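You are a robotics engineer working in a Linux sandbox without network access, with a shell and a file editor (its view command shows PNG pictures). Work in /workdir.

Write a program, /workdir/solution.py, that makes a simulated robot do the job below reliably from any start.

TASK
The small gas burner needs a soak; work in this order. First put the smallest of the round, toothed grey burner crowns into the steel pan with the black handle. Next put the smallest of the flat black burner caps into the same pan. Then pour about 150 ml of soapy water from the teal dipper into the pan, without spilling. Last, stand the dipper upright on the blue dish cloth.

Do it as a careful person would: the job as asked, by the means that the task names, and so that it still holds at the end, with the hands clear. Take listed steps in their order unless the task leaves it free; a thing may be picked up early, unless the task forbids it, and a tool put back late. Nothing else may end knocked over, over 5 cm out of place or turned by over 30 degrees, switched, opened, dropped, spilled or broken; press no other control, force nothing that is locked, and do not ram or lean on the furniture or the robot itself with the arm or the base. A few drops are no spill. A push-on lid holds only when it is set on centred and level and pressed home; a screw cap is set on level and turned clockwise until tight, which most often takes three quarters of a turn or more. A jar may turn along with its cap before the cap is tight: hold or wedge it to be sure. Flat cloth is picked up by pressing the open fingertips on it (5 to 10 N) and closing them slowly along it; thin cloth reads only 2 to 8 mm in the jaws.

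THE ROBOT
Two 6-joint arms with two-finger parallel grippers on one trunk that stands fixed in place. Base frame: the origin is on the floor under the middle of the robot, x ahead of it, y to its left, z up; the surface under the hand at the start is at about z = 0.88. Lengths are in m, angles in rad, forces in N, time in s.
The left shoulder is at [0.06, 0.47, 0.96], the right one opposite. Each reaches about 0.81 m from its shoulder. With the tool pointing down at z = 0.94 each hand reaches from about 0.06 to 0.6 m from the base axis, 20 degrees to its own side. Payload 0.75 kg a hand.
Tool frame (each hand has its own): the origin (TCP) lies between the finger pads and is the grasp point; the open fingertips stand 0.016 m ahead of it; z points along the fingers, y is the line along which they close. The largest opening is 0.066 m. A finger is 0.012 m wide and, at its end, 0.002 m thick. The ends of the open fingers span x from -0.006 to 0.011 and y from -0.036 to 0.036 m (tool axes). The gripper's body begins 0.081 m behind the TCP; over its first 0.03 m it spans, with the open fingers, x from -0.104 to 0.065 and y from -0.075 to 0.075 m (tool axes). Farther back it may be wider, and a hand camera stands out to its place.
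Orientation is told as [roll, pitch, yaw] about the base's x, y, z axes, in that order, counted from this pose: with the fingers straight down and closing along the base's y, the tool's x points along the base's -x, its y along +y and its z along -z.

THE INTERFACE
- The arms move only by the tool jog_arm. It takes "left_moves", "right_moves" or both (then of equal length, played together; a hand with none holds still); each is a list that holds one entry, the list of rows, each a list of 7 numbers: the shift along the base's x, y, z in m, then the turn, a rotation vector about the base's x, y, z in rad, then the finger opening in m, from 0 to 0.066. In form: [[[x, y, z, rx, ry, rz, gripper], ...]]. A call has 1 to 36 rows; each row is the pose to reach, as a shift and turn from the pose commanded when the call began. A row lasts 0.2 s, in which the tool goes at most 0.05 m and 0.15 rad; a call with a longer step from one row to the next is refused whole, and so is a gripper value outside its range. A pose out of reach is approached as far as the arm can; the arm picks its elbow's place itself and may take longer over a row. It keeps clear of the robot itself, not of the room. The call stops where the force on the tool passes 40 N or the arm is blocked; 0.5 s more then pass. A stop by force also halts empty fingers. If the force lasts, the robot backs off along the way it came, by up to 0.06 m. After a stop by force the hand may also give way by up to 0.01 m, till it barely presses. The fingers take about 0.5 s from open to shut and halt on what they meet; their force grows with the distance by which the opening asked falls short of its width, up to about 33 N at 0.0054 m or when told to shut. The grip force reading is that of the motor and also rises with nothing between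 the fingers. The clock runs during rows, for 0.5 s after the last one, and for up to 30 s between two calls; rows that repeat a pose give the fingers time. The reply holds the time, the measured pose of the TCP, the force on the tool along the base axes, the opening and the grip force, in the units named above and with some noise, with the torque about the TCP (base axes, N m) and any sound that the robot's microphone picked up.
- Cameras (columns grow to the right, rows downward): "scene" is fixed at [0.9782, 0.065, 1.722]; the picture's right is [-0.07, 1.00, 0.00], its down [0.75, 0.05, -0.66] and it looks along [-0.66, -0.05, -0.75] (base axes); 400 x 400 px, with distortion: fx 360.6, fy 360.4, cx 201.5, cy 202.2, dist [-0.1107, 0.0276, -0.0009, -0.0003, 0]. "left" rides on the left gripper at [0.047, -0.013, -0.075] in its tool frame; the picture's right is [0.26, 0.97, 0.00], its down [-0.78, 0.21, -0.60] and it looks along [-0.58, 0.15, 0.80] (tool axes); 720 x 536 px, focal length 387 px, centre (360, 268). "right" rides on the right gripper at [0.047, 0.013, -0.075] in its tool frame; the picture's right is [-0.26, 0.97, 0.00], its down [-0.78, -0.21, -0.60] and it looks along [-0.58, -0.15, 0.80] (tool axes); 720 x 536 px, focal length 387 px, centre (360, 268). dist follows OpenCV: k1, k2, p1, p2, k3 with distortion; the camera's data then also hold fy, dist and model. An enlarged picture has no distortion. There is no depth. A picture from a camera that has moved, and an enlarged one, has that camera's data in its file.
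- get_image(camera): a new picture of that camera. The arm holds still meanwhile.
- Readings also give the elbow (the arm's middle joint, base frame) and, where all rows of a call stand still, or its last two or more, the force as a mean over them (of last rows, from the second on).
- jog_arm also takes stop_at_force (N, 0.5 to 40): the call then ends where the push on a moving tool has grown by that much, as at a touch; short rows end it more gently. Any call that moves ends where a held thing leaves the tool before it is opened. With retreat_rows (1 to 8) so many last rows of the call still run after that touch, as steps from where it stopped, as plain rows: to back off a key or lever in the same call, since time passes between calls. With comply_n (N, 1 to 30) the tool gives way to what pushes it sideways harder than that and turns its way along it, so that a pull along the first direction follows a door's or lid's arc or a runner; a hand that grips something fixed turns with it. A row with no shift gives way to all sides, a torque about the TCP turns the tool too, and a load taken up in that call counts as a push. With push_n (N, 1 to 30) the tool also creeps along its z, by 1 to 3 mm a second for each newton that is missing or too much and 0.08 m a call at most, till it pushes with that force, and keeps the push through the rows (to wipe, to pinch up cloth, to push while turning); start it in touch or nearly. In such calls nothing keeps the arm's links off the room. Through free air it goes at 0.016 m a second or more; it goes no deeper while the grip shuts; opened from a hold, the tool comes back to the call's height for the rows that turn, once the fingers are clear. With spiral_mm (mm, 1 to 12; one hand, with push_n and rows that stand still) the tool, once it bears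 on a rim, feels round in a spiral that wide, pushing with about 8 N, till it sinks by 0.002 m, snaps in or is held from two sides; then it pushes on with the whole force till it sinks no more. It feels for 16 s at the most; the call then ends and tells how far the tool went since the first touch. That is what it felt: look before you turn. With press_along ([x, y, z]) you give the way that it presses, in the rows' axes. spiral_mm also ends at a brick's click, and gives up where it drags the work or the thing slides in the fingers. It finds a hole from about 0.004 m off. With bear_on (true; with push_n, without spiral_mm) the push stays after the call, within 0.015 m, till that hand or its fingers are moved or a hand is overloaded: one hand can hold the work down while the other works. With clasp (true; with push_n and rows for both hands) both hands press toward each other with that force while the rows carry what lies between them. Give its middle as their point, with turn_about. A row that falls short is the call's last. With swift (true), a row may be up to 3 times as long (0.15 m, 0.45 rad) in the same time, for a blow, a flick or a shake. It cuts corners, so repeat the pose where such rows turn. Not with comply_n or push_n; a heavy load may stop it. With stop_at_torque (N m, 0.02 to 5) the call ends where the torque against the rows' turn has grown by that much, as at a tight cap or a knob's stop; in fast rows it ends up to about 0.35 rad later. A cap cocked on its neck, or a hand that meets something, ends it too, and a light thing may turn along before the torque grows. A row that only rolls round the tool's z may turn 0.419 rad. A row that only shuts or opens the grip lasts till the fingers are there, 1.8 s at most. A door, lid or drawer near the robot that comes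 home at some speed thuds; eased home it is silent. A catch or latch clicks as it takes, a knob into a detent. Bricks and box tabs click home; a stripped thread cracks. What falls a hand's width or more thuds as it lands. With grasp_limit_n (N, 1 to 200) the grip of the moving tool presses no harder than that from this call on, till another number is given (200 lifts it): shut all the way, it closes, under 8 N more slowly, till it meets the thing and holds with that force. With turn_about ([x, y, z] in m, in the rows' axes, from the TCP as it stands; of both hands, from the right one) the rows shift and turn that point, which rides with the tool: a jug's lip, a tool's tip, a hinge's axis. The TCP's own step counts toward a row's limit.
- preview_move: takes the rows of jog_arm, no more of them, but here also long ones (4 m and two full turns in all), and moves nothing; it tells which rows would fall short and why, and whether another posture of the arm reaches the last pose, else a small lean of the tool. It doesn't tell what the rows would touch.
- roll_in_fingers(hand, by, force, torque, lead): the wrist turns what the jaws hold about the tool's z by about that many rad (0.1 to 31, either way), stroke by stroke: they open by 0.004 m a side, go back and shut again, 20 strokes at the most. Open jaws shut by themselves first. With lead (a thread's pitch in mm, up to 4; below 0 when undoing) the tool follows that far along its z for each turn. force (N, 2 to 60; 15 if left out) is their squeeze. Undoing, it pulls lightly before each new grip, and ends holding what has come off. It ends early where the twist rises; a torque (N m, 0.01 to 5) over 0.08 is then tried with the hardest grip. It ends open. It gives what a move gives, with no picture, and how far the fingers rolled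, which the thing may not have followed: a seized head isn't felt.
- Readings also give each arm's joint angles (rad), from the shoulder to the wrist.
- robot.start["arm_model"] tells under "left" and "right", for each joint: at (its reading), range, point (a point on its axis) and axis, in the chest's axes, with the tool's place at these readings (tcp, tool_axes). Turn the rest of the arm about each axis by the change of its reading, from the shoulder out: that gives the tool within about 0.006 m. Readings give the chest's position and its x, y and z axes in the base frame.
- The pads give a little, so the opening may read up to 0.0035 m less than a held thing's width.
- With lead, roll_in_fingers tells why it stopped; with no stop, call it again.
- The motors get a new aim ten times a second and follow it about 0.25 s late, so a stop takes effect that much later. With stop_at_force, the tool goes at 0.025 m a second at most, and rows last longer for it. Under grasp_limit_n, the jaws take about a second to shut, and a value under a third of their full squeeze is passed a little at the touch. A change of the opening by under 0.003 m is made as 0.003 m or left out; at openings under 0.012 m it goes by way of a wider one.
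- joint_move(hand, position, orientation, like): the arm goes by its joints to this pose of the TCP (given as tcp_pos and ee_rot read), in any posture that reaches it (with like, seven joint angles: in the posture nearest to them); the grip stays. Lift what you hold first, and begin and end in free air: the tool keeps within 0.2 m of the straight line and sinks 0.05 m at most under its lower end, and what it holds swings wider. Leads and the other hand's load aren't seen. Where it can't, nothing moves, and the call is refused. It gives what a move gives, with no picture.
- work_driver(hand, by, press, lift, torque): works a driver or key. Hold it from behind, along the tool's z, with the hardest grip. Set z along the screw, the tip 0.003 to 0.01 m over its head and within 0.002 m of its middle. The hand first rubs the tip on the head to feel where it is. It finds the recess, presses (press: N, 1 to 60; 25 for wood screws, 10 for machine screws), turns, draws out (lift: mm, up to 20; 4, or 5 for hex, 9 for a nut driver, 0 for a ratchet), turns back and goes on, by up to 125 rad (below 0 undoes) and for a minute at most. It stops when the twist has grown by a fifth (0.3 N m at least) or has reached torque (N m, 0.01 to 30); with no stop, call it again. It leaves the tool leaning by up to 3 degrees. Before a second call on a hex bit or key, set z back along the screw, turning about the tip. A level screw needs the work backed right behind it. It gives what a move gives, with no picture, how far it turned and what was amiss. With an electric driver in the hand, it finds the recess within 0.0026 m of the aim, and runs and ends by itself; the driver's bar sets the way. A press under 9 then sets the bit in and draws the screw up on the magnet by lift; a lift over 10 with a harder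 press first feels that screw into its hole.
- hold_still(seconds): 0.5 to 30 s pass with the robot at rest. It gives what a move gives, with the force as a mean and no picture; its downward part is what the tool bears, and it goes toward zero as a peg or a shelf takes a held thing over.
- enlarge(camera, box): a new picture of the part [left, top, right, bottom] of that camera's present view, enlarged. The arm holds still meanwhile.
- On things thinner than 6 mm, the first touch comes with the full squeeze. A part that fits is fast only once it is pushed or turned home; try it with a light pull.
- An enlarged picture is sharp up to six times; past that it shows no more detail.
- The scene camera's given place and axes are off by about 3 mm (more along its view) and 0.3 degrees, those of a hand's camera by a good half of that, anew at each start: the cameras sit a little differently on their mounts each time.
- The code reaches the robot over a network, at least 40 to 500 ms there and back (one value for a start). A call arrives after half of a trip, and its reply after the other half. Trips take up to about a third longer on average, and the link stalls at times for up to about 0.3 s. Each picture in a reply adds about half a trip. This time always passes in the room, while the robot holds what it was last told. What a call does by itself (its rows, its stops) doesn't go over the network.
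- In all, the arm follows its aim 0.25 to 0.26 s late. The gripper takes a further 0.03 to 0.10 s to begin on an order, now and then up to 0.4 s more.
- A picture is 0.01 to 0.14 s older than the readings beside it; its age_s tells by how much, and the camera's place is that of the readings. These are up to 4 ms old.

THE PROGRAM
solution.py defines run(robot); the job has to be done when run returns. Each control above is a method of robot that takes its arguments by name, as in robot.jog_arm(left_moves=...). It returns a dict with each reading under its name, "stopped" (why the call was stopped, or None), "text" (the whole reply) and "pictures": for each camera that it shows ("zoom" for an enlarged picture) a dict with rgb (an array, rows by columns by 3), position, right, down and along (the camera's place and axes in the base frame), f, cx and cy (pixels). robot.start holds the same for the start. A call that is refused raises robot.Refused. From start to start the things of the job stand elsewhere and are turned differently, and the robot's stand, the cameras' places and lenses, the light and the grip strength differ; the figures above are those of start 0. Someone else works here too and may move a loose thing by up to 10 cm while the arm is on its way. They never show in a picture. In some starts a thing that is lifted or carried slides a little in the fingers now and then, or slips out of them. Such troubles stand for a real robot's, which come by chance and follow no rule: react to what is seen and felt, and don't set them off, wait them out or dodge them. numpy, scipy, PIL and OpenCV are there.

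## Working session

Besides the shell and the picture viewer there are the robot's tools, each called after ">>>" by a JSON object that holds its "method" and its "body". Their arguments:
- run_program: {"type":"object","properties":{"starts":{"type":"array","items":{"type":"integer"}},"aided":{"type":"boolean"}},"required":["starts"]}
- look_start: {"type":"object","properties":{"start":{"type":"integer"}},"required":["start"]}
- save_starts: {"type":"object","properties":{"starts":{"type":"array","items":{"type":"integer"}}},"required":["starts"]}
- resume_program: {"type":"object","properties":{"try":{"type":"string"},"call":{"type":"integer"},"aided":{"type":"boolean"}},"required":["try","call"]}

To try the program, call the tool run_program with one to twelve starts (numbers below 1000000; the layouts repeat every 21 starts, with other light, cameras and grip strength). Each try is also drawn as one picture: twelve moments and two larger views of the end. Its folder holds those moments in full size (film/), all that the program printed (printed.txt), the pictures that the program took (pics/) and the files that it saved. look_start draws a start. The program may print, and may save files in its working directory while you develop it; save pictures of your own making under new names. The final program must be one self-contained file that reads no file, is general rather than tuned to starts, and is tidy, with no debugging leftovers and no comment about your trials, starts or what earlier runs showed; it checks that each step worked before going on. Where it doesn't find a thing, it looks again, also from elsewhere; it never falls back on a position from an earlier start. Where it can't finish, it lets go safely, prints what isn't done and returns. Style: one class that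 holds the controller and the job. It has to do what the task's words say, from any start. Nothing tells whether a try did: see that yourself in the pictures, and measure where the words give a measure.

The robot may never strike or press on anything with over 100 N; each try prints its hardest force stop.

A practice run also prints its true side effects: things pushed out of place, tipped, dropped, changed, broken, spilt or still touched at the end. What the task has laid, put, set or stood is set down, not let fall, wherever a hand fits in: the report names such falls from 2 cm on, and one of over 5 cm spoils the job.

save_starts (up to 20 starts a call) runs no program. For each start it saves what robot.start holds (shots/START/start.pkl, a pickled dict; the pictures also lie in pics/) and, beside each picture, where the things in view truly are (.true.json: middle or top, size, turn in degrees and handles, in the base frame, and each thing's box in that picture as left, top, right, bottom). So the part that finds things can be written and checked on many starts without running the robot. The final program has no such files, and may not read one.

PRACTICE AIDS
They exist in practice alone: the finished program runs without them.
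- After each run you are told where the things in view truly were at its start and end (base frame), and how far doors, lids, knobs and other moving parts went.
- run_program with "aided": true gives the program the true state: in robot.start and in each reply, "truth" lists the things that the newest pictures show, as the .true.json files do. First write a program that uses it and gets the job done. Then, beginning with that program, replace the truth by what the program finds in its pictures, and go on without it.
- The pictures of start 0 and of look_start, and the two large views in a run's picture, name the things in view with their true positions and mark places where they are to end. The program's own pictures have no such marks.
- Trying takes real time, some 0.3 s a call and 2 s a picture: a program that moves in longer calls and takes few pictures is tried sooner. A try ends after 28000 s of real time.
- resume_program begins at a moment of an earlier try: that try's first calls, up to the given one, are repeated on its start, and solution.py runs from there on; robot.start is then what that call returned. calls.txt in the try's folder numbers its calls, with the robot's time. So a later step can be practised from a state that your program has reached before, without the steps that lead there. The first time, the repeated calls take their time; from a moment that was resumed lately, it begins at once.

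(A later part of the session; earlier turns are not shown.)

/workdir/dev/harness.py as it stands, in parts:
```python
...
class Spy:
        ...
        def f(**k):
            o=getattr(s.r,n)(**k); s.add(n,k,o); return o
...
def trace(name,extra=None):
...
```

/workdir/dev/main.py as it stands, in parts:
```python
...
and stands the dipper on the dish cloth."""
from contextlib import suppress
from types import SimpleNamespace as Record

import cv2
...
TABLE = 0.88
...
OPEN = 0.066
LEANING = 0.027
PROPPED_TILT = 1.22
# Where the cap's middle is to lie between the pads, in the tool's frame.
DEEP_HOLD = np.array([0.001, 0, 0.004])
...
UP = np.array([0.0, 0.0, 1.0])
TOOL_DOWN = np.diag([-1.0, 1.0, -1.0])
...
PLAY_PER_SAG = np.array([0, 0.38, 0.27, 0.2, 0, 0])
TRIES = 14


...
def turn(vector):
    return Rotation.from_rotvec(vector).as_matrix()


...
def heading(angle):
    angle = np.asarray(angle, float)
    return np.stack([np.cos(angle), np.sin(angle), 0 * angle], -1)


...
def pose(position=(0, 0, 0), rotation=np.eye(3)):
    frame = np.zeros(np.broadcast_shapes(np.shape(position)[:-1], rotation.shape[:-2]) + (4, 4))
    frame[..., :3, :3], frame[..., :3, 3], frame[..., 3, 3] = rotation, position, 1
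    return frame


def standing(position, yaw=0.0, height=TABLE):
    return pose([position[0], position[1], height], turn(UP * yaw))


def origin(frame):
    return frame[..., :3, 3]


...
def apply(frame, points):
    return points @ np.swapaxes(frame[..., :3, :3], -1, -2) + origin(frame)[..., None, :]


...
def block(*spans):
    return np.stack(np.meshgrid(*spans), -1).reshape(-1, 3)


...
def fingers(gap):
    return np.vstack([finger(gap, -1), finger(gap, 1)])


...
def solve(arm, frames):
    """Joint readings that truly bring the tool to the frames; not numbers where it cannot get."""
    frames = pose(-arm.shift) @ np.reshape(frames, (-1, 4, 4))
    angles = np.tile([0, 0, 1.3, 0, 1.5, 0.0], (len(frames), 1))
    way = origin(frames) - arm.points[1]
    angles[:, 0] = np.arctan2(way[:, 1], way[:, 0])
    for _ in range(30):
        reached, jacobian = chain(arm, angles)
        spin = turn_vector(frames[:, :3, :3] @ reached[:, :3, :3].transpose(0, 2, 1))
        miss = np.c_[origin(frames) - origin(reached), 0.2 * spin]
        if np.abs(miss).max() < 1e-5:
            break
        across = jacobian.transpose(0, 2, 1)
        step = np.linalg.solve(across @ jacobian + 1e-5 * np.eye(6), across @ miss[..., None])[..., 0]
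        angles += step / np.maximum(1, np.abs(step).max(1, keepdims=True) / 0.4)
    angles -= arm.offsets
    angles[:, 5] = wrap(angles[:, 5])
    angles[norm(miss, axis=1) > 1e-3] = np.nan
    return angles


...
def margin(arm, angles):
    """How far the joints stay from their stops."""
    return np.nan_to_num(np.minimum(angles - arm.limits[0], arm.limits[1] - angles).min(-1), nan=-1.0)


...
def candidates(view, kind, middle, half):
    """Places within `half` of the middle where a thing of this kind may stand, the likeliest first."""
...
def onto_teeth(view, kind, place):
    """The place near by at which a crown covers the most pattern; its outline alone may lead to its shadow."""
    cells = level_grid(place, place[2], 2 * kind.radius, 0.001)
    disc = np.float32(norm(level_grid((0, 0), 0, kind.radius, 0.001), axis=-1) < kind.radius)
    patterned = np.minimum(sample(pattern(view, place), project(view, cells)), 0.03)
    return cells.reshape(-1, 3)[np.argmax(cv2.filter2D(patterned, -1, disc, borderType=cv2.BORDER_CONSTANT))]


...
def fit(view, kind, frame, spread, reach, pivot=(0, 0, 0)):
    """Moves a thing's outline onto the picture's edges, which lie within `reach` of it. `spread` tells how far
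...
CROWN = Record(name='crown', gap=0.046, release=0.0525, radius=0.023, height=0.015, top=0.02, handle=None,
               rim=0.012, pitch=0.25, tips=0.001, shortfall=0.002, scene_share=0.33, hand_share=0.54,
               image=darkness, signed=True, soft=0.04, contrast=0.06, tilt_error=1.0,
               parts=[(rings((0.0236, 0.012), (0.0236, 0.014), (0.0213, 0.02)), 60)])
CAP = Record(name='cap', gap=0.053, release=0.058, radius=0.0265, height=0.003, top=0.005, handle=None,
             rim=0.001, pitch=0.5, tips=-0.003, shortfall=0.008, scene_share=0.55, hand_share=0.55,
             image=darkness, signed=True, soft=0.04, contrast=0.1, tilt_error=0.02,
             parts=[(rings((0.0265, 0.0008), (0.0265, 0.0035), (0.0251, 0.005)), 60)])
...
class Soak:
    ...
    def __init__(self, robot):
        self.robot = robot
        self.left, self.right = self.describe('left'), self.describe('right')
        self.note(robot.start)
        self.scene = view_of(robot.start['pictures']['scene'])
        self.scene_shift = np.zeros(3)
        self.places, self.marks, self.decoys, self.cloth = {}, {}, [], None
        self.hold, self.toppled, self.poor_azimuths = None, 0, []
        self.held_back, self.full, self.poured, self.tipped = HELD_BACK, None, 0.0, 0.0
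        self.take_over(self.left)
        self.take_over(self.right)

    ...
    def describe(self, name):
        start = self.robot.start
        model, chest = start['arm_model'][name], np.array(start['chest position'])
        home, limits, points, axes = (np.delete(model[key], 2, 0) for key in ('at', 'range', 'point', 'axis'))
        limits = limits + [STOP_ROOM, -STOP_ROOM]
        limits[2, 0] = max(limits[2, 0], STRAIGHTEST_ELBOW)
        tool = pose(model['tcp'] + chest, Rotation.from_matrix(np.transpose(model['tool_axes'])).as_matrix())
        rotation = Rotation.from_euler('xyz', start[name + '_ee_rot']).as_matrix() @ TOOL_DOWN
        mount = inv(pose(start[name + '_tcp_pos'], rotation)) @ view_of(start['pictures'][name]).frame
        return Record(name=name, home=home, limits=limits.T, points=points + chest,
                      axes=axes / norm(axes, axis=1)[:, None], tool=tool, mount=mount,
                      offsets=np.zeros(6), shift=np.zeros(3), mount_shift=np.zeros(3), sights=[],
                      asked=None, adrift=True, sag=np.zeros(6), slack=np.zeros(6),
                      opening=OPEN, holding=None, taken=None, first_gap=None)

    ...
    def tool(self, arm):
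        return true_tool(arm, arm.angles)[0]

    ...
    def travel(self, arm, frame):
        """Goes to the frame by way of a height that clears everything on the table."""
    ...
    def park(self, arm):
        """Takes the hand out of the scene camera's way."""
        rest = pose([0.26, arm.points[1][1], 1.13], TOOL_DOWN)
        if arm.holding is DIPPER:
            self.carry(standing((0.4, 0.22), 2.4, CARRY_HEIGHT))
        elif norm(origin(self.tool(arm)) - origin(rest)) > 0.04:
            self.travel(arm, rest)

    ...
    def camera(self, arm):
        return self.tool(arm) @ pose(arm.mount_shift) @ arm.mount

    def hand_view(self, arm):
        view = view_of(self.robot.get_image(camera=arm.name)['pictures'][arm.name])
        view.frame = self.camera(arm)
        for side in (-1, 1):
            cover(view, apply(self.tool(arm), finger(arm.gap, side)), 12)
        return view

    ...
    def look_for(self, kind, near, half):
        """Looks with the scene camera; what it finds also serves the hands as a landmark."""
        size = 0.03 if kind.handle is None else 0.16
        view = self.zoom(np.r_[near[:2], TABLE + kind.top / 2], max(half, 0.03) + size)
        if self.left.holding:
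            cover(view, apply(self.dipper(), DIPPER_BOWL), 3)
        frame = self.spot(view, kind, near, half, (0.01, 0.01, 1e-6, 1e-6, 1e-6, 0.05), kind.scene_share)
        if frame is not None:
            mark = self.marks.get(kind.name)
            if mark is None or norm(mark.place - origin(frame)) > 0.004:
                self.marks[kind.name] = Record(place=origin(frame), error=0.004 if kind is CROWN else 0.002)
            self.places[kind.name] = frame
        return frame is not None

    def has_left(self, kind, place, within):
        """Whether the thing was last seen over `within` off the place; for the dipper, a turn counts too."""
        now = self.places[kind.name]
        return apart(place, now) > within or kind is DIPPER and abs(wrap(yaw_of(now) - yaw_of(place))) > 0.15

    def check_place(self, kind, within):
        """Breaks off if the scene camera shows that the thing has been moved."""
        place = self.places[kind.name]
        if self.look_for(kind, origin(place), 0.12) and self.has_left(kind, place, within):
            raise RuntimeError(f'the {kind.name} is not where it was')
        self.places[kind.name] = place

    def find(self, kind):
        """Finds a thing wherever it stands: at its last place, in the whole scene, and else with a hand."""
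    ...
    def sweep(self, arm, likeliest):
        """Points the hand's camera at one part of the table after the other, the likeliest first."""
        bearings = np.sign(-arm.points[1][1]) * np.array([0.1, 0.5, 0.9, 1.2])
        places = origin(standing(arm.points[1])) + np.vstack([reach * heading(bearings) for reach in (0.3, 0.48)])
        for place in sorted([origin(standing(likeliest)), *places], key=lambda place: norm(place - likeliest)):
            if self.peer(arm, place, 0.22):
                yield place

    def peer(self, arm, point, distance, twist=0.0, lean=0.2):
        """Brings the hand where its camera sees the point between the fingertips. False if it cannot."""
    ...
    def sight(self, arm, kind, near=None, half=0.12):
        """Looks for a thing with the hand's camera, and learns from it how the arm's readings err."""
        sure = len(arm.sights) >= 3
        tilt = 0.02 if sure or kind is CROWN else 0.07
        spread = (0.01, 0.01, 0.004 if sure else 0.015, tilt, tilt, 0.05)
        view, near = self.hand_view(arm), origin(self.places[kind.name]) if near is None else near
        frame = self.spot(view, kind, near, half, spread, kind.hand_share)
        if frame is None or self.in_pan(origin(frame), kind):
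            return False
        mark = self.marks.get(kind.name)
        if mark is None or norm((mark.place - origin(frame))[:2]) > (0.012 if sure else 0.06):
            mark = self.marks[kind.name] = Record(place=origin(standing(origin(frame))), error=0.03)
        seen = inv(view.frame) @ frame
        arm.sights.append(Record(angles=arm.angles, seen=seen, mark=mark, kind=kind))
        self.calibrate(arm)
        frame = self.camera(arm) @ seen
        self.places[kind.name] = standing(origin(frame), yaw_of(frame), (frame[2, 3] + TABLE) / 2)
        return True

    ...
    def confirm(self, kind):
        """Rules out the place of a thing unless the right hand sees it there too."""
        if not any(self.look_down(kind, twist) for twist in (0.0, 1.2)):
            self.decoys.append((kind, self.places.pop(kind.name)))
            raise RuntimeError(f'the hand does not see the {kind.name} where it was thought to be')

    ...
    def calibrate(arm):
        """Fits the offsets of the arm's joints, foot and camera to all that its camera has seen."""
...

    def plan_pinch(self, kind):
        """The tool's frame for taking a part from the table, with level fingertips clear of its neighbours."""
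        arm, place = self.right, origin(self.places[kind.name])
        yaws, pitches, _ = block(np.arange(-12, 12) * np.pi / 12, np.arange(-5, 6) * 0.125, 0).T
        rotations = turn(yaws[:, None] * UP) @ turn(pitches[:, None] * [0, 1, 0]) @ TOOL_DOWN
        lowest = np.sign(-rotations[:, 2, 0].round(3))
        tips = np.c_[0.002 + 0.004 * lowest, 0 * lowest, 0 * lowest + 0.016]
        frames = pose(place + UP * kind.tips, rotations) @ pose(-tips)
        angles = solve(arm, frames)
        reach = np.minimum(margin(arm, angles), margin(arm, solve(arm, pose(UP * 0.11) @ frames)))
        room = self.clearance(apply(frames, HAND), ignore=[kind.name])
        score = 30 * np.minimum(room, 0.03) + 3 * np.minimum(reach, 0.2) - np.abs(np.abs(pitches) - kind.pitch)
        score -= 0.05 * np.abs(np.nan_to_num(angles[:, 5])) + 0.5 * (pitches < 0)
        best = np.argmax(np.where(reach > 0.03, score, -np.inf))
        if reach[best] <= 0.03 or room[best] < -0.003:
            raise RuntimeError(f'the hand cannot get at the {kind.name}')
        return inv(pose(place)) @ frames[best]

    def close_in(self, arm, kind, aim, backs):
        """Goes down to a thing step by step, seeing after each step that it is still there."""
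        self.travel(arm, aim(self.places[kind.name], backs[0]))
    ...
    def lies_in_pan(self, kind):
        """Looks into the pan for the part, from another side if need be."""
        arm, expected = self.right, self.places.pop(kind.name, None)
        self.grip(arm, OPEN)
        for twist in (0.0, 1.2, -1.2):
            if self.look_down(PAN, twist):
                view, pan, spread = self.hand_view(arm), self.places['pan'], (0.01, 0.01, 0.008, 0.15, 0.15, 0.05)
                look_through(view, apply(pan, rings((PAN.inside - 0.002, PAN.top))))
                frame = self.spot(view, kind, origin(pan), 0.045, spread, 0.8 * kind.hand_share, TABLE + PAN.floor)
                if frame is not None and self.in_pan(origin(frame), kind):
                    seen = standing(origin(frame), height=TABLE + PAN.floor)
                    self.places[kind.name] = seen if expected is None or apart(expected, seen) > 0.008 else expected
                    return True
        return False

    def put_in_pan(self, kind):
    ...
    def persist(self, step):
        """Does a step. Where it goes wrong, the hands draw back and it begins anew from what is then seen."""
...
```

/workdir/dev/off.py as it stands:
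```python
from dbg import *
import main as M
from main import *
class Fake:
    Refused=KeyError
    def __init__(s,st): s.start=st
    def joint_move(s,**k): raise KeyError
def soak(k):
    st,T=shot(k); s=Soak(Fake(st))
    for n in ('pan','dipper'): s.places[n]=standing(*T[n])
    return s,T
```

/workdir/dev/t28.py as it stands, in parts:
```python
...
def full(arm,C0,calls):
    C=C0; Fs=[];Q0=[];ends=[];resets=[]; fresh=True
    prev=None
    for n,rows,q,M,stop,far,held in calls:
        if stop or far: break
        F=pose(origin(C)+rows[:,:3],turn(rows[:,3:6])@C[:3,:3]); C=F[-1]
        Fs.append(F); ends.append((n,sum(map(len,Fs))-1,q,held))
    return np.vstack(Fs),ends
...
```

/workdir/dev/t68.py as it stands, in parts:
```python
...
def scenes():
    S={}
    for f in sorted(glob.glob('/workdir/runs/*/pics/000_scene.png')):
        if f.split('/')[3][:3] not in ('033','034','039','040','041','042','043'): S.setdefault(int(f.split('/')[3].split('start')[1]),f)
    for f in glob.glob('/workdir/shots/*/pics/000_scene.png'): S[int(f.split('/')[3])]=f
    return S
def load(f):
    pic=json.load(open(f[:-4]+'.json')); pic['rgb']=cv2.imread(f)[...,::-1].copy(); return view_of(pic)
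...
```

View /tmp/m.png

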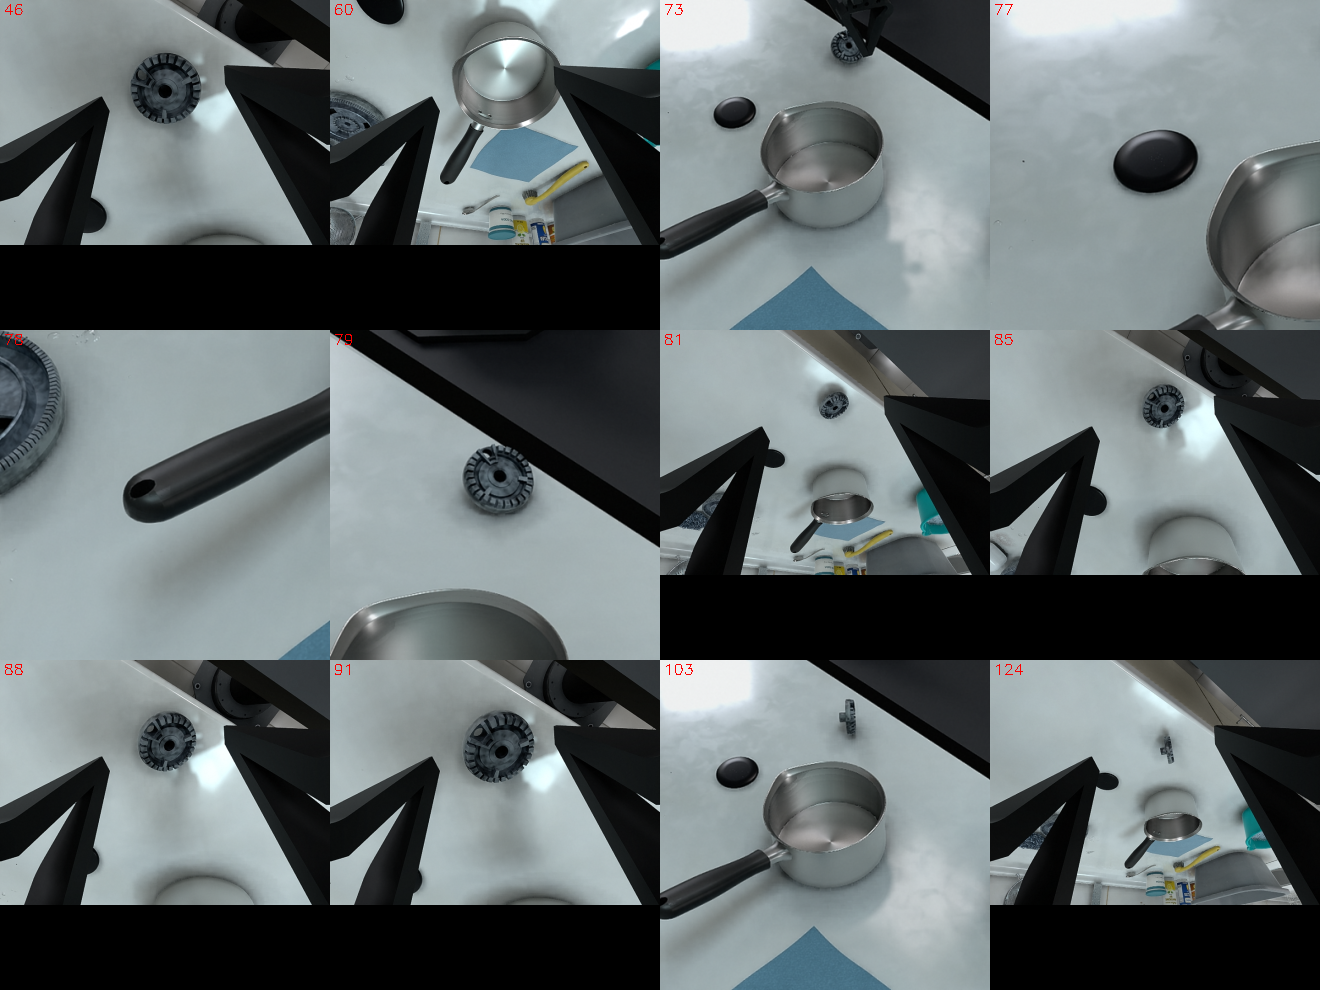

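```bash
cd /workdir/runs; for d in 04[4-9]_* 05*_*; do [ -f $d/printed.txt ] && sort -u $d/printed.txt | grep -e Trying -e Gave | sed 's/;.*//' ; done | sort | uniq -c | sort -rn; ls -d 04[4-9]_* 05*_* | wc -l; grep -l 'crown slipped' */printed.txt; for f in $(grep -l 'crown slipped' */printed.txt); do echo $f; head -4 $f; done; cd ../dev; python - <<'E'
from t68 import *
P=np.array([json.load(open(f[:-4]+'.json'))['position'] for f in scenes().values()])
print(len(P)); print(np.percentile(P,[0,5,25,50,75,95,100],axis=0))
a=np.degrees(np.arctan2(P[:,1],P[:,0]-.45)); print(np.histogram(a,np.arange(-135,136,15)))
E
```

```text
     22 Trying again: the cap slipped out of the hand.
     15 Trying again: the crown is not where it was.
     10 Trying again: the cap is not where it was.
      6 Trying again: the fingers missed the cap.
      4 Trying again: the pan is not where it was.
      3 Trying again: the dipper slid in the hand.
      3 Trying again: the cap has slid to its rounded edge.
      2 Trying again: the fingers missed the crown.
      2 Trying again: the cap has slid in the hand.
      1 Trying again: the right arm was stopped.
      1 Trying again: the pan is nowhere to be seen.
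      1 Trying again: the hand does not see the pan where it was thought to be.
      1 Trying again: the hand cannot get at the crown.
      1 Trying again: the dipper slipped out of the hand.
      1 Trying again: the dipper is not where it was.
      1 Trying again: the crown slipped out of the hand.
      1 Trying again: the crown is nowhere to be seen.
      1 Trying again: the cloth is nowhere to be seen.
      1 Trying again: the cap is nowhere to be seen.
      1 Gave up, as the pan is nowhere to be seen
      1 Gave up, as the hand cannot get at the crown
      1 Gave up, as the fingers missed the cap
      1 Gave up, as the crown is nowhere to be seen
138
022_start52/printed.txt
022_start57/printed.txt
024_start57/printed.txt
032_start101/printed.txt
032_start120/printed.txt
036_start143/printed.txt
037_start164/printed.txt
059_start254/printed.txt
022_start52/printed.txt
Trying again: the crown slipped out of the hand.
Trying again: the crown slipped out of the hand.
Done; about 140 ml were poured.
022_start57/printed.txt
Trying again: the crown slipped out of the hand.
Trying again: the crown slipped out of the hand.
Done; about 149 ml were poured.
024_start57/printed.txt
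Trying again: the crown slipped out of the hand.
Trying again: the crown is nowhere to be seen.
Trying again: the crown is nowhere to be seen.
Trying again: the crown is nowhere to be seen.
032_start101/printed.txt
Trying again: the crown slipped out of the hand.
Trying again: the cap slipped out of the hand.
Trying again: the cap slipped out of the hand.
Trying again: the cap slipped out of the hand.
032_start120/printed.txt
Trying again: the crown is not where it was.
Trying again: the crown slipped out of the hand.
Done; about 168 ml were poured.
036_start143/printed.txt
Trying again: the crown slipped out of the hand.
Trying again: the crown is not where it was.
Done; about 148 ml were poured.
037_start164/printed.txt
Trying again: the crown slipped out of the hand.
Trying again: the cap slipped out of the hand.
Trying again: the pan is not where it was.
Done; about 149 ml were poured.
059_start254/printed.txt
Trying again: the crown slipped out of the hand.
Trying again: the fingers missed the crown.
Trying again: the crown is nowhere to be seen.
Trying again: the crown is nowhere to be seen.
206
[[-0.0206 -0.9542  1.4989]
 [ 0.3574 -0.5674  1.5413]
 [ 0.7195 -0.3594  1.6595]
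 [ 0.8445  0.0655  1.7182]
 [ 0.92    0.4972  1.7842]
 [ 0.9678  0.7229  1.8558]
 [ 0.9799  1.0373  2.1313]]
(array([ 0,  0,  4,  7,  9, 23, 27, 19, 10,  7,  9, 27, 25, 25,  3,  4,  3,  4]), array([-135, -120, -105,  -90,  -75,  -60,  -45,  -30,  -15,    0,   15,   30,   45,   60,   75,   90,  105,  120,  135]))
```

```bash
cd /workdir/dev; cat > t81.py <<'E'
from t68 import *
SP=(0.01,0.01,0.004,0.02,0.02,0.05)
def lean_fit(v,fr):
    out=[]
    mid=pose(UP*CROWN.height)
    for az in np.arange(8)*np.pi/4:
        g=pose(origin(fr@mid)+UP*.003,turn(0.7*heading(az)))@inv(mid)
        f,sh=fit(v,CROWN,g,(0.004,0.004,0.004,0.12,0.12,0.12),0.003,UP*CROWN.height)
        out.append((sh,np.degrees(np.arccos(f[2,2])),np.degrees(np.arctan2(f[1,2],f[0,2]))))
    return np.array(sorted(out,reverse=True))
if __name__=='__main__':
  d='/workdir/runs/059_start254/pics/'
  for n,near in [('037_right',(.28,-.223)),('040_right',(.28,-.223)),('043_right',(.28,-.223)),('046_right',(.28,-.223)),('079_zoom',(.29,-.2)),('081_right',(.29,-.2)),('085_right',(.29,-.2)),('088_right',(.29,-.2)),('091_right',(.29,-.2))]:
    v=load(d+n+'.png'); p=candidates(v,CROWN,np.r_[near,TABLE],.06)[0]
    fr,sh=fit(v,CROWN,standing(onto_teeth(v,CROWN,p)),(0.01,0.01,0.01,0.02,0.02,0.05),.005)
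    print(n,origin(fr),round(sh,2),lean_fit(v,fr)[:4].round(2).tolist())
E
python t81.py
```

```text
037_right [ 0.2824 -0.2319  0.8833] 0.78 [[0.82, 12.14, 110.15], [0.8, 57.53, -134.1], [0.78, 55.22, -124.77], [0.73, 29.79, -160.0]]
040_right [ 0.2832 -0.2288  0.8865] 0.93 [[0.98, 24.12, -147.54], [0.97, 22.2, 143.06], [0.95, 16.1, -68.73], [0.93, 18.06, -113.19]]
043_right [ 0.2827 -0.2278  0.8866] 0.98 [[0.98, 26.01, -149.65], [0.97, 25.42, -168.48], [0.97, 23.8, 148.91], [0.97, 20.01, -120.88]]
046_right [ 0.2824 -0.2273  0.8863] 0.93 [[1.0, 19.28, -106.91], [0.98, 28.24, -152.34], [0.97, 30.82, -174.95], [0.97, 25.06, 156.43]]
079_zoom [ 0.2587 -0.2142  0.8761] 0.55 [[0.72, 50.7, 90.62], [0.65, 22.01, 76.18], [0.63, 27.74, 148.93], [0.5, 36.59, 174.18]]
081_right [ 0.2771 -0.2188  0.872 ] 0.62 [[0.65, 32.1, 143.36], [0.63, 34.19, 61.14], [0.63, 29.75, 99.29], [0.62, 57.84, -105.52]]
085_right [ 0.2736 -0.2161  0.8752] 0.7 [[0.85, 36.9, 89.42], [0.85, 36.53, 85.19], [0.75, 41.6, -117.32], [0.68, 34.31, 120.73]]
088_right [ 0.2732 -0.2152  0.8832] 0.6 [[0.93, 33.98, -127.18], [0.92, 32.61, -112.34], [0.87, 38.42, 91.95], [0.85, 36.59, 86.7]]
091_right [ 0.2718 -0.2145  0.875 ] 0.68 [[0.75, 39.92, 91.06], [0.72, 33.15, 132.99], [0.72, 22.94, -80.21], [0.68, 40.54, -150.22]]
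```

```bash
cd /workdir/dev; cat > t82.py <<'E'
from t68 import *
LEANS=np.vstack([np.zeros(3),0.7*heading(np.arange(12)*np.pi/6)])
def shares(v,fr):
    mid=pose(UP*CROWN.height)
    return np.array([fit(v,CROWN,fr@mid@pose(rotation=turn(np.cross(UP,l)))@inv(mid),(0.004,0.004,0.004,0.02,0.02,0.02),0.004,UP*CROWN.height)[1] for l in LEANS])
if __name__=='__main__':
  d='/workdir/runs/059_start254/pics/'
  np.set_printoptions(precision=2)
  for n,near in [('034_zoom',(.28,-.223)),('037_right',(.28,-.223)),('040_right',(.28,-.223)),('043_right',(.28,-.223)),('046_right',(.28,-.223)),('079_zoom',(.29,-.2)),('081_right',(.29,-.2)),('085_right',(.29,-.2)),('088_right',(.29,-.2)),('091_right',(.29,-.2))]:
    v=load(d+n+'.png'); p=candidates(v,CROWN,np.r_[near,TABLE],.06)[0]
    fr,sh=fit(v,CROWN,standing(onto_teeth(v,CROWN,p)),(0.01,0.01,0.01,0.02,0.02,0.05),.005)
    print(n,shares(v,standing(origin(fr),0,fr[2,3])))
E
python t82.py
```

```text
034_zoom [0.62 0.55 0.4  0.55 0.48 0.43 0.33 0.32 0.48 0.45 0.4  0.5  0.47]
037_right [0.78 0.3  0.43 0.45 0.43 0.4  0.35 0.35 0.62 0.58 0.35 0.32 0.37]
040_right [0.93 0.58 0.55 0.57 0.48 0.73 0.72 0.55 0.6  0.65 0.45 0.45 0.6 ]
043_right [0.98 0.6  0.6  0.6  0.5  0.68 0.68 0.75 0.73 0.58 0.55 0.45 0.57]
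046_right [0.95 0.65 0.6  0.63 0.47 0.62 0.68 0.85 0.85 0.7  0.67 0.5  0.62]
079_zoom [0.55 0.38 0.37 0.38 0.5  0.5  0.5  0.5  0.43 0.42 0.4  0.3  0.3 ]
081_right [0.52 0.52 0.33 0.47 0.82 0.37 0.62 0.57 0.5  0.53 0.53 0.47 0.48]
085_right [0.62 0.53 0.47 0.55 0.87 0.65 0.57 0.53 0.58 0.73 0.55 0.42 0.38]
088_right [0.58 0.53 0.55 0.52 0.87 0.68 0.65 0.55 0.65 0.68 0.55 0.5  0.45]
091_right [0.67 0.53 0.38 0.47 0.75 0.6  0.5  0.55 0.6  0.87 0.65 0.55 0.43]
```

```bash
cd /workdir/dev; cat > t83.py <<'E'
from t68 import *
C=np.array([json.load(open(f[:-4]+'.json'))['position'] for f in scenes().values()])
s,T=soak(0)
def joints(arm,q):
    frame=np.eye(4); P=[]
    for axis,point,a in zip(arm.axes,arm.points,q-arm.home):
        P.append(frame[:3,:3]@point+origin(frame)); R=turn(a*axis); frame=frame@pose(point-R@point,R)
    return np.array(P),frame@arm.tool
def spheres(arm,fr):
    q=solve(arm,fr)[0]; P,t=joints(arm,q)
    S=[np.c_[np.linspace(a,b,8),np.full(8,.04)] for a,b in zip(P,P[1:])]
    H=apply(t,np.vstack([block(np.linspace(-.09,.05,5),np.linspace(-.06,.06,4),(-.09,-.14)),fingers(OPEN)[::3]]))
    return np.vstack(S+[np.c_[H,np.full(len(H),.02)]]),q,P
G=block(np.linspace(.26,.5,7),np.linspace(-.36,.42,20),.9)
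def hidden(S):
    out=[]
    for c in C:
        d=G-c; d/=norm(d,axis=1)[:,None]; w=S[:,:3]-c
        dist=np.sqrt(np.maximum((w**2).sum(1)[None]-(d@w.T)**2,0))
        out.append((dist<S[:,3]).any(1).mean())
    return np.array(out)
for r,b,z in [(.2,0,1.13),(.2,.8,1.13),(.2,1.2,1.13),(.2,1.4,1.13),(.25,1.4,1.13),(.2,1.57,1.13),(.2,1.4,1.08),(.2,-1.2,1.13)]:
    S=[];m=[]
    for arm in (s.left,s.right):
        a=b*np.sign(-arm.points[1][1]); base=origin(standing(arm.points[1],0,z))
        fr=pose(base+r*heading(a),turn(UP*a)@TOOL_DOWN); x,q,P=spheres(arm,fr); S.append(x); m.append(margin(arm,q))
    h=hidden(np.vstack(S)); print(r,b,z,origin(fr),np.round(m,2),'mean %.3f  >5%%: %d  max %.2f'%(h.mean(),(h>.05).sum(),h.max()),'elbow',P[2], q)
print(s.right.limits, s.right.points)
E
python t83.py
```

```text
0.2 0 1.13 [ 0.2601 -0.4702  1.13  ] [0.28 0.28] mean 0.019  >5%: 17  max 0.51 elbow [-0.0298 -0.4702  1.2523] [-0.0001 -0.4941  1.8036 -0.      1.8329 -0.0007]
0.2 0.8 1.13 [ 0.1994 -0.3267  1.13  ] [0.28 0.28] mean 0.013  >5%: 10  max 0.43 elbow [-0.0025 -0.5347  1.2523] [ 0.7999 -0.4941  1.8036 -0.      1.8329 -0.0007]
0.2 1.2 1.13 [ 0.1326 -0.2838  1.13  ] [0.28 0.28] mean 0.004  >5%: 4  max 0.27 elbow [ 0.0275 -0.554   1.2523] [ 1.1999 -0.4941  1.8036 -0.      1.8329 -0.0007]
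0.2 1.4 1.13 [ 0.0941 -0.2731  1.13  ] [-0.71  0.28] mean 0.001  >5%: 2  max 0.15 elbow [ 0.0448 -0.5588  1.2523] [ 1.3999 -0.4941  1.8036 -0.      1.8329 -0.0007]
0.25 1.4 1.13 [ 0.1026 -0.2238  1.13  ] [-0.87  0.31] mean 0.002  >5%: 3  max 0.16 elbow [ 0.0529 -0.5121  1.2629] [ 1.3999 -0.3351  1.6808 -0.      1.7967 -0.0007]
0.2 1.57 1.13 [ 0.0603 -0.2702  1.13  ] [-1.75  0.28] mean 0.000  >5%: 0  max 0.05 elbow [ 0.06   -0.5601  1.2523] [ 1.5699 -0.4941  1.8036 -0.      1.8329 -0.0007]
0.2 1.4 1.08 [ 0.0941 -0.2731  1.08  ] [-0.68  0.44] mean 0.001  >5%: 1  max 0.07 elbow [ 0.0434 -0.5673  1.2495] [ 1.3999 -0.5237  1.9933 -0.      1.6728 -0.0007]
0.2 -1.2 1.13 [ 0.1326 -0.6566  1.13  ] [0.28 0.28] mean 0.000  >5%: 0  max 0.00 elbow [ 0.0275 -0.3864  1.2523] [-1.2001 -0.4941  1.8036 -0.      1.8329 -0.0007]
[[-2.9643 -1.7251  0.36   -2.9643 -1.7426 -2.9643]
 [ 2.9643  1.1317  3.0167  2.9643  2.1091  2.9643]] [[ 0.0601 -0.4702  0.9119]
 [ 0.0601 -0.4702  0.96  ]
 [ 0.1363 -0.3387  1.2254]
 [ 0.2252 -0.1853  1.318 ]
 [ 0.2697 -0.1086  1.3644]
 [ 0.2689 -0.1097  1.2596]]
```

```bash
cd /workdir/dev; python - <<'E'
from t68 import *
s,T=soak(0)
for arm in (s.left,s.right): print(arm.home,arm.axes,arm.limits,sep='\n')
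arm=s.left
for b in (0,-.5,-1,-1.2,-1.3,-1.4,1):
    fr=pose(origin(standing(arm.points[1],0,1.13))+.2*heading(b),turn(UP*b)@TOOL_DOWN); print(b,solve(arm,fr))
E
```

```text
[1.0411 0.2536 0.8697 0.003  2.0284 1.0397]
[[ 0.      0.     -1.    ]
 [ 0.863   0.5053  0.    ]
 [ 0.863   0.5053  0.    ]
 [-0.4555  0.778  -0.4328]
 [ 0.8636  0.5042 -0.0026]
 [ 0.0074 -0.0074  0.9999]]
[[-2.9643 -1.7251  0.36   -2.9643 -1.7426 -2.9643]
 [ 2.9643  1.1317  3.0167  2.9643  2.1091  2.9643]]
[1.0454 0.3243 0.7648 0.0009 2.0649 1.0453]
[[ 0.      0.      1.    ]
 [-0.8652  0.5014  0.    ]
 [-0.8652  0.5014  0.    ]
 [ 0.4444  0.7667  0.4633]
 [-0.8654  0.5011  0.0008]
 [-0.0069 -0.0103 -0.9999]]
[[-2.9643 -1.7251  0.36   -2.9643 -1.7426 -2.9643]
 [ 2.9643  1.1317  3.0167  2.9643  2.1091  2.9643]]
0 [[-0.0001 -0.4938  1.804   0.      1.8322 -0.001 ]]
-0.5 [[ 0.4999 -0.4938  1.804   0.      1.8322 -0.001 ]]
-1 [[ 0.9999 -0.4938  1.804   0.      1.8322 -0.001 ]]
-1.2 [[ 1.1999 -0.4938  1.804   0.      1.8322 -0.001 ]]
-1.3 [[-1.8415 -1.4858  1.8042 -0.0001  2.8225  3.1407]]
-1.4 [[-1.7415 -1.4858  1.8042 -0.0001  2.8225  3.1406]]
1 [[-1.0002 -0.4938  1.804   0.      1.8322 -0.001 ]]
```

```bash
cd /workdir/dev; cat > fix34.py <<'E'
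s=open('main.py').read()
def rep(a,b):
    global s
    assert s.count(a)==1,(s.count(a),a)
    s=s.replace(a,b)
rep("    angles[:, 0] = np.arctan2(way[:, 1], way[:, 0])\n","    angles[:, 0] = arm.axes[0, 2] * np.arctan2(way[:, 1], way[:, 0])\n")
rep('''        """Takes the hand out of the scene camera's way."""
        rest = pose([0.26, arm.points[1][1], 1.13], TOOL_DOWN)
''','''        """Takes the arm out of the scene camera's way, folded along the table's edge."""
        rest = standing(arm.points[1], 1.45 * arm.inward, 1.13) @ pose((0.2, 0, 0), TOOL_DOWN)
''')
rep('''        return Record(name=name, home=home, limits=limits.T, points=points + chest,
''','''        return Record(name=name, inward=-np.sign(points[1, 1]), home=home, limits=limits.T, points=points + chest,
''')
rep('''        bearings = np.sign(-arm.points[1][1]) * np.array([0.1, 0.5, 0.9, 1.2])
        places = origin(standing(arm.points[1])) + np.vstack([reach * heading(bearings) for reach in (0.3, 0.48)])
        for place in sorted([origin(standing(likeliest)), *places], key=lambda place: norm(place - likeliest)):
            if self.peer(arm, place, 0.22):
''','''        bearings, twist = arm.inward * np.array([0.1, 0.5, 0.9, 1.2]), next(self.twists)
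        places = origin(standing(arm.points[1])) + np.vstack([reach * heading(bearings) for reach in (0.3, 0.48)])
        for place in sorted([origin(standing(likeliest)), *places], key=lambda place: norm(place - likeliest)):
            if self.peer(arm, place, 0.22, twist):
''')
rep("from contextlib import suppress\n","from contextlib import suppress\nfrom itertools import cycle\n")
rep("        self.scene_shift = np.zeros(3)\n","        self.scene_shift, self.twists = np.zeros(3), cycle(TWISTS)\n")
rep("        for twist in (0.0, 1.2, -1.2):\n","        for twist in TWISTS:\n")
rep("for twist in (0.0, 1.2)):","for twist in TWISTS[:2]):")
rep("TRIES = 14\n","TWISTS = (0.0, 1.2, -1.2)\nTRIES = 14\n")
rep('''        """Looks with the scene camera; what it finds also serves the hands as a landmark."""
''','''        """Looks for a thing with the scene camera."""
''')
rep('''            mark = self.marks.get(kind.name)
            if mark is None or norm(mark.place - origin(frame)) > 0.004:
                self.marks[kind.name] = Record(place=origin(frame), error=0.004 if kind is CROWN else 0.002)
            self.places[kind.name] = frame
        return frame is not None
''','''            self.places[kind.name] = frame
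            self.keep_mark(kind, origin(frame))
        return frame is not None

    def keep_mark(self, kind, place):
        """Keeps the place where the scene camera shows a thing as a landmark for the hands. If the thing has not
        moved, a hand that saw it elsewhere meanwhile was wrong, and learns from that."""
        mark, error = self.marks.get(kind.name), 0.004 if kind is CROWN else 0.002
        if mark is None or mark.shown is None or norm(mark.shown - place) > 0.004:
            self.marks[kind.name] = Record(place=place, shown=place, error=error)
        elif mark.error > error and norm(mark.place - place) < 0.04:
            mark.place, mark.error = place, error
            for arm in (self.left, self.right):
                if any(sight.mark is mark for sight in arm.sights):
                    self.calibrate(arm)
''')
rep('''            mark = self.marks[kind.name] = Record(place=origin(standing(origin(frame))), error=0.03)
''','''            mark = Record(place=origin(standing(origin(frame))), shown=mark and mark.shown, error=0.03)
            self.marks[kind.name] = mark
''')
rep('''    def plan_pinch(self, kind):
        """The tool's frame for taking a part from the table, with level fingertips clear of its neighbours."""
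''','''    def lean_of_crown(self):
        """The way the crown leans if it has tipped from its stem onto its rim; nil if it stands upright."""
        view, middle = self.hand_view(self.right), pose(UP * CROWN.height)
        leans = np.vstack([np.zeros(3), TIPPED_CROWN * heading(np.arange(12) * np.pi / 6)])
        frames = pose(origin(self.places['crown'] @ middle), turn(np.cross(UP, leans))) @ inv(middle)
        shares = [fit(view, CROWN, frame, [0.004] * 3 + [0.02] * 3, 0.004, origin(middle))[1] for frame in frames]
        return leans[np.argmax(shares - 0.15 * norm(leans, axis=1))]

    def plan_pinch(self, kind):
        """The tool's frame for taking a part from the table, with level fingertips clear of its neighbours.
        A crown that may have fallen is taken across the way it leans."""
''')
rep('''        score -= 0.05 * np.abs(np.nan_to_num(angles[:, 5])) + 0.5 * (pitches < 0)
        best = np.argmax(np.where(reach > 0.03, score, -np.inf))
        if reach[best] <= 0.03 or room[best] < -0.003:
            raise RuntimeError(f'the hand cannot get at the {kind.name}')
        return inv(pose(place)) @ frames[best]
''','''        score -= 0.05 * np.abs(np.nan_to_num(angles[:, 5])) + 0.5 * (pitches < 0)
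        if kind is CROWN and arm.taken is not None:
            score -= 4 * np.abs(rotations[:, :, 1] @ self.lean_of_crown())
        good = (reach > 0.03) & (room > -0.003)
        if not good.any():
            raise RuntimeError(f'the hand cannot get at the {kind.name}')
        return inv(pose(place)) @ frames[np.argmax(np.where(good, score, -np.inf))]
''')
rep("PROPPED_TILT = 1.22\n","TIPPED_CROWN = 0.7\nPROPPED_TILT = 1.22\n")
open('main.py','w').write(s)
E
python fix34.py; awk 'length>120' main.py; cat >> harness.py <<'E'
trace('lean_of_crown')
E
cat > exp13.py <<'E'

def experiment(s):
    global TRIES
    TRIES=4
    def park(arm):
        rest = pose([0.26, arm.points[1][1], 1.13], TOOL_DOWN)
        if norm(origin(s.tool(arm)) - origin(rest)) > 0.04: s.travel(arm, rest)
    s.park=park
    for step in (s.survey,lambda:s.put_in_pan(CROWN),lambda:s.put_in_pan(CAP)): s.persist(step)
E
cat main.py harness.py exp13.py > ../solution.py
```

```text
(no output)
```

>>> {"method": "run_program", "body": {"starts": [251], "aided": true}}

```text
start 251: the program ran to its end; ended at 519 s after 254 calls; force stops 0; side effects: none; picture: runs/061_start251/film.png
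truly, at the start (base frame, m): small burner crown middle [0.426, -0.32, 0.89], turned 122.0 degrees; milk pan middle [0.482, -0.081, 0.929], turned 3.0 degrees; small burner cap middle [0.403, -0.22, 0.882], turned -134.0 degrees; water dipper middle [0.427, 0.167, 0.925], turned -93.0 degrees; dish cloth middle [0.628, 0.113, 0.881], its own corners [[0.521, 0.209, 0.881], [0.529, 0.013, 0.881], [0.728, 0.02, 0.881], [0.72, 0.217, 0.881]], 100% lying open
truly, at the end (base frame, m): small burner crown middle [0.41, -0.063, 0.895], turned -8.0 degrees; milk pan middle [0.485, -0.069, 0.929], turned -1.0 degrees; small burner cap middle [0.415, -0.056, 0.907], turned -11.0 degrees; water dipper middle [0.427, 0.167, 0.925], turned -93.0 degrees; dish cloth middle [0.628, 0.113, 0.881], its own corners [[0.521, 0.209, 0.881], [0.529, 0.013, 0.881], [0.728, 0.02, 0.881], [0.72, 0.217, 0.881]], 100% lying open; wok burner crown middle [0.672, -0.253, 0.891], turned -90.0 degrees; soap bar middle [0.659, -0.357, 0.893], turned -36.0 degrees; top drawer middle [0.467, 0.375, 0.756], slid to 0.0 (shut 0.0, open 0.475)
truly, parts that move: top drawer slides from 0 (shut) to 475 (open) mm: 0 at the start, 0 to 0 on the way, 0 at the end
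Trying again: the crown is not where it was.
Trying again: the cap slipped out of the hand.
Trying again: the fingers missed the cap.
Trying again: the fingers missed the cap.
```

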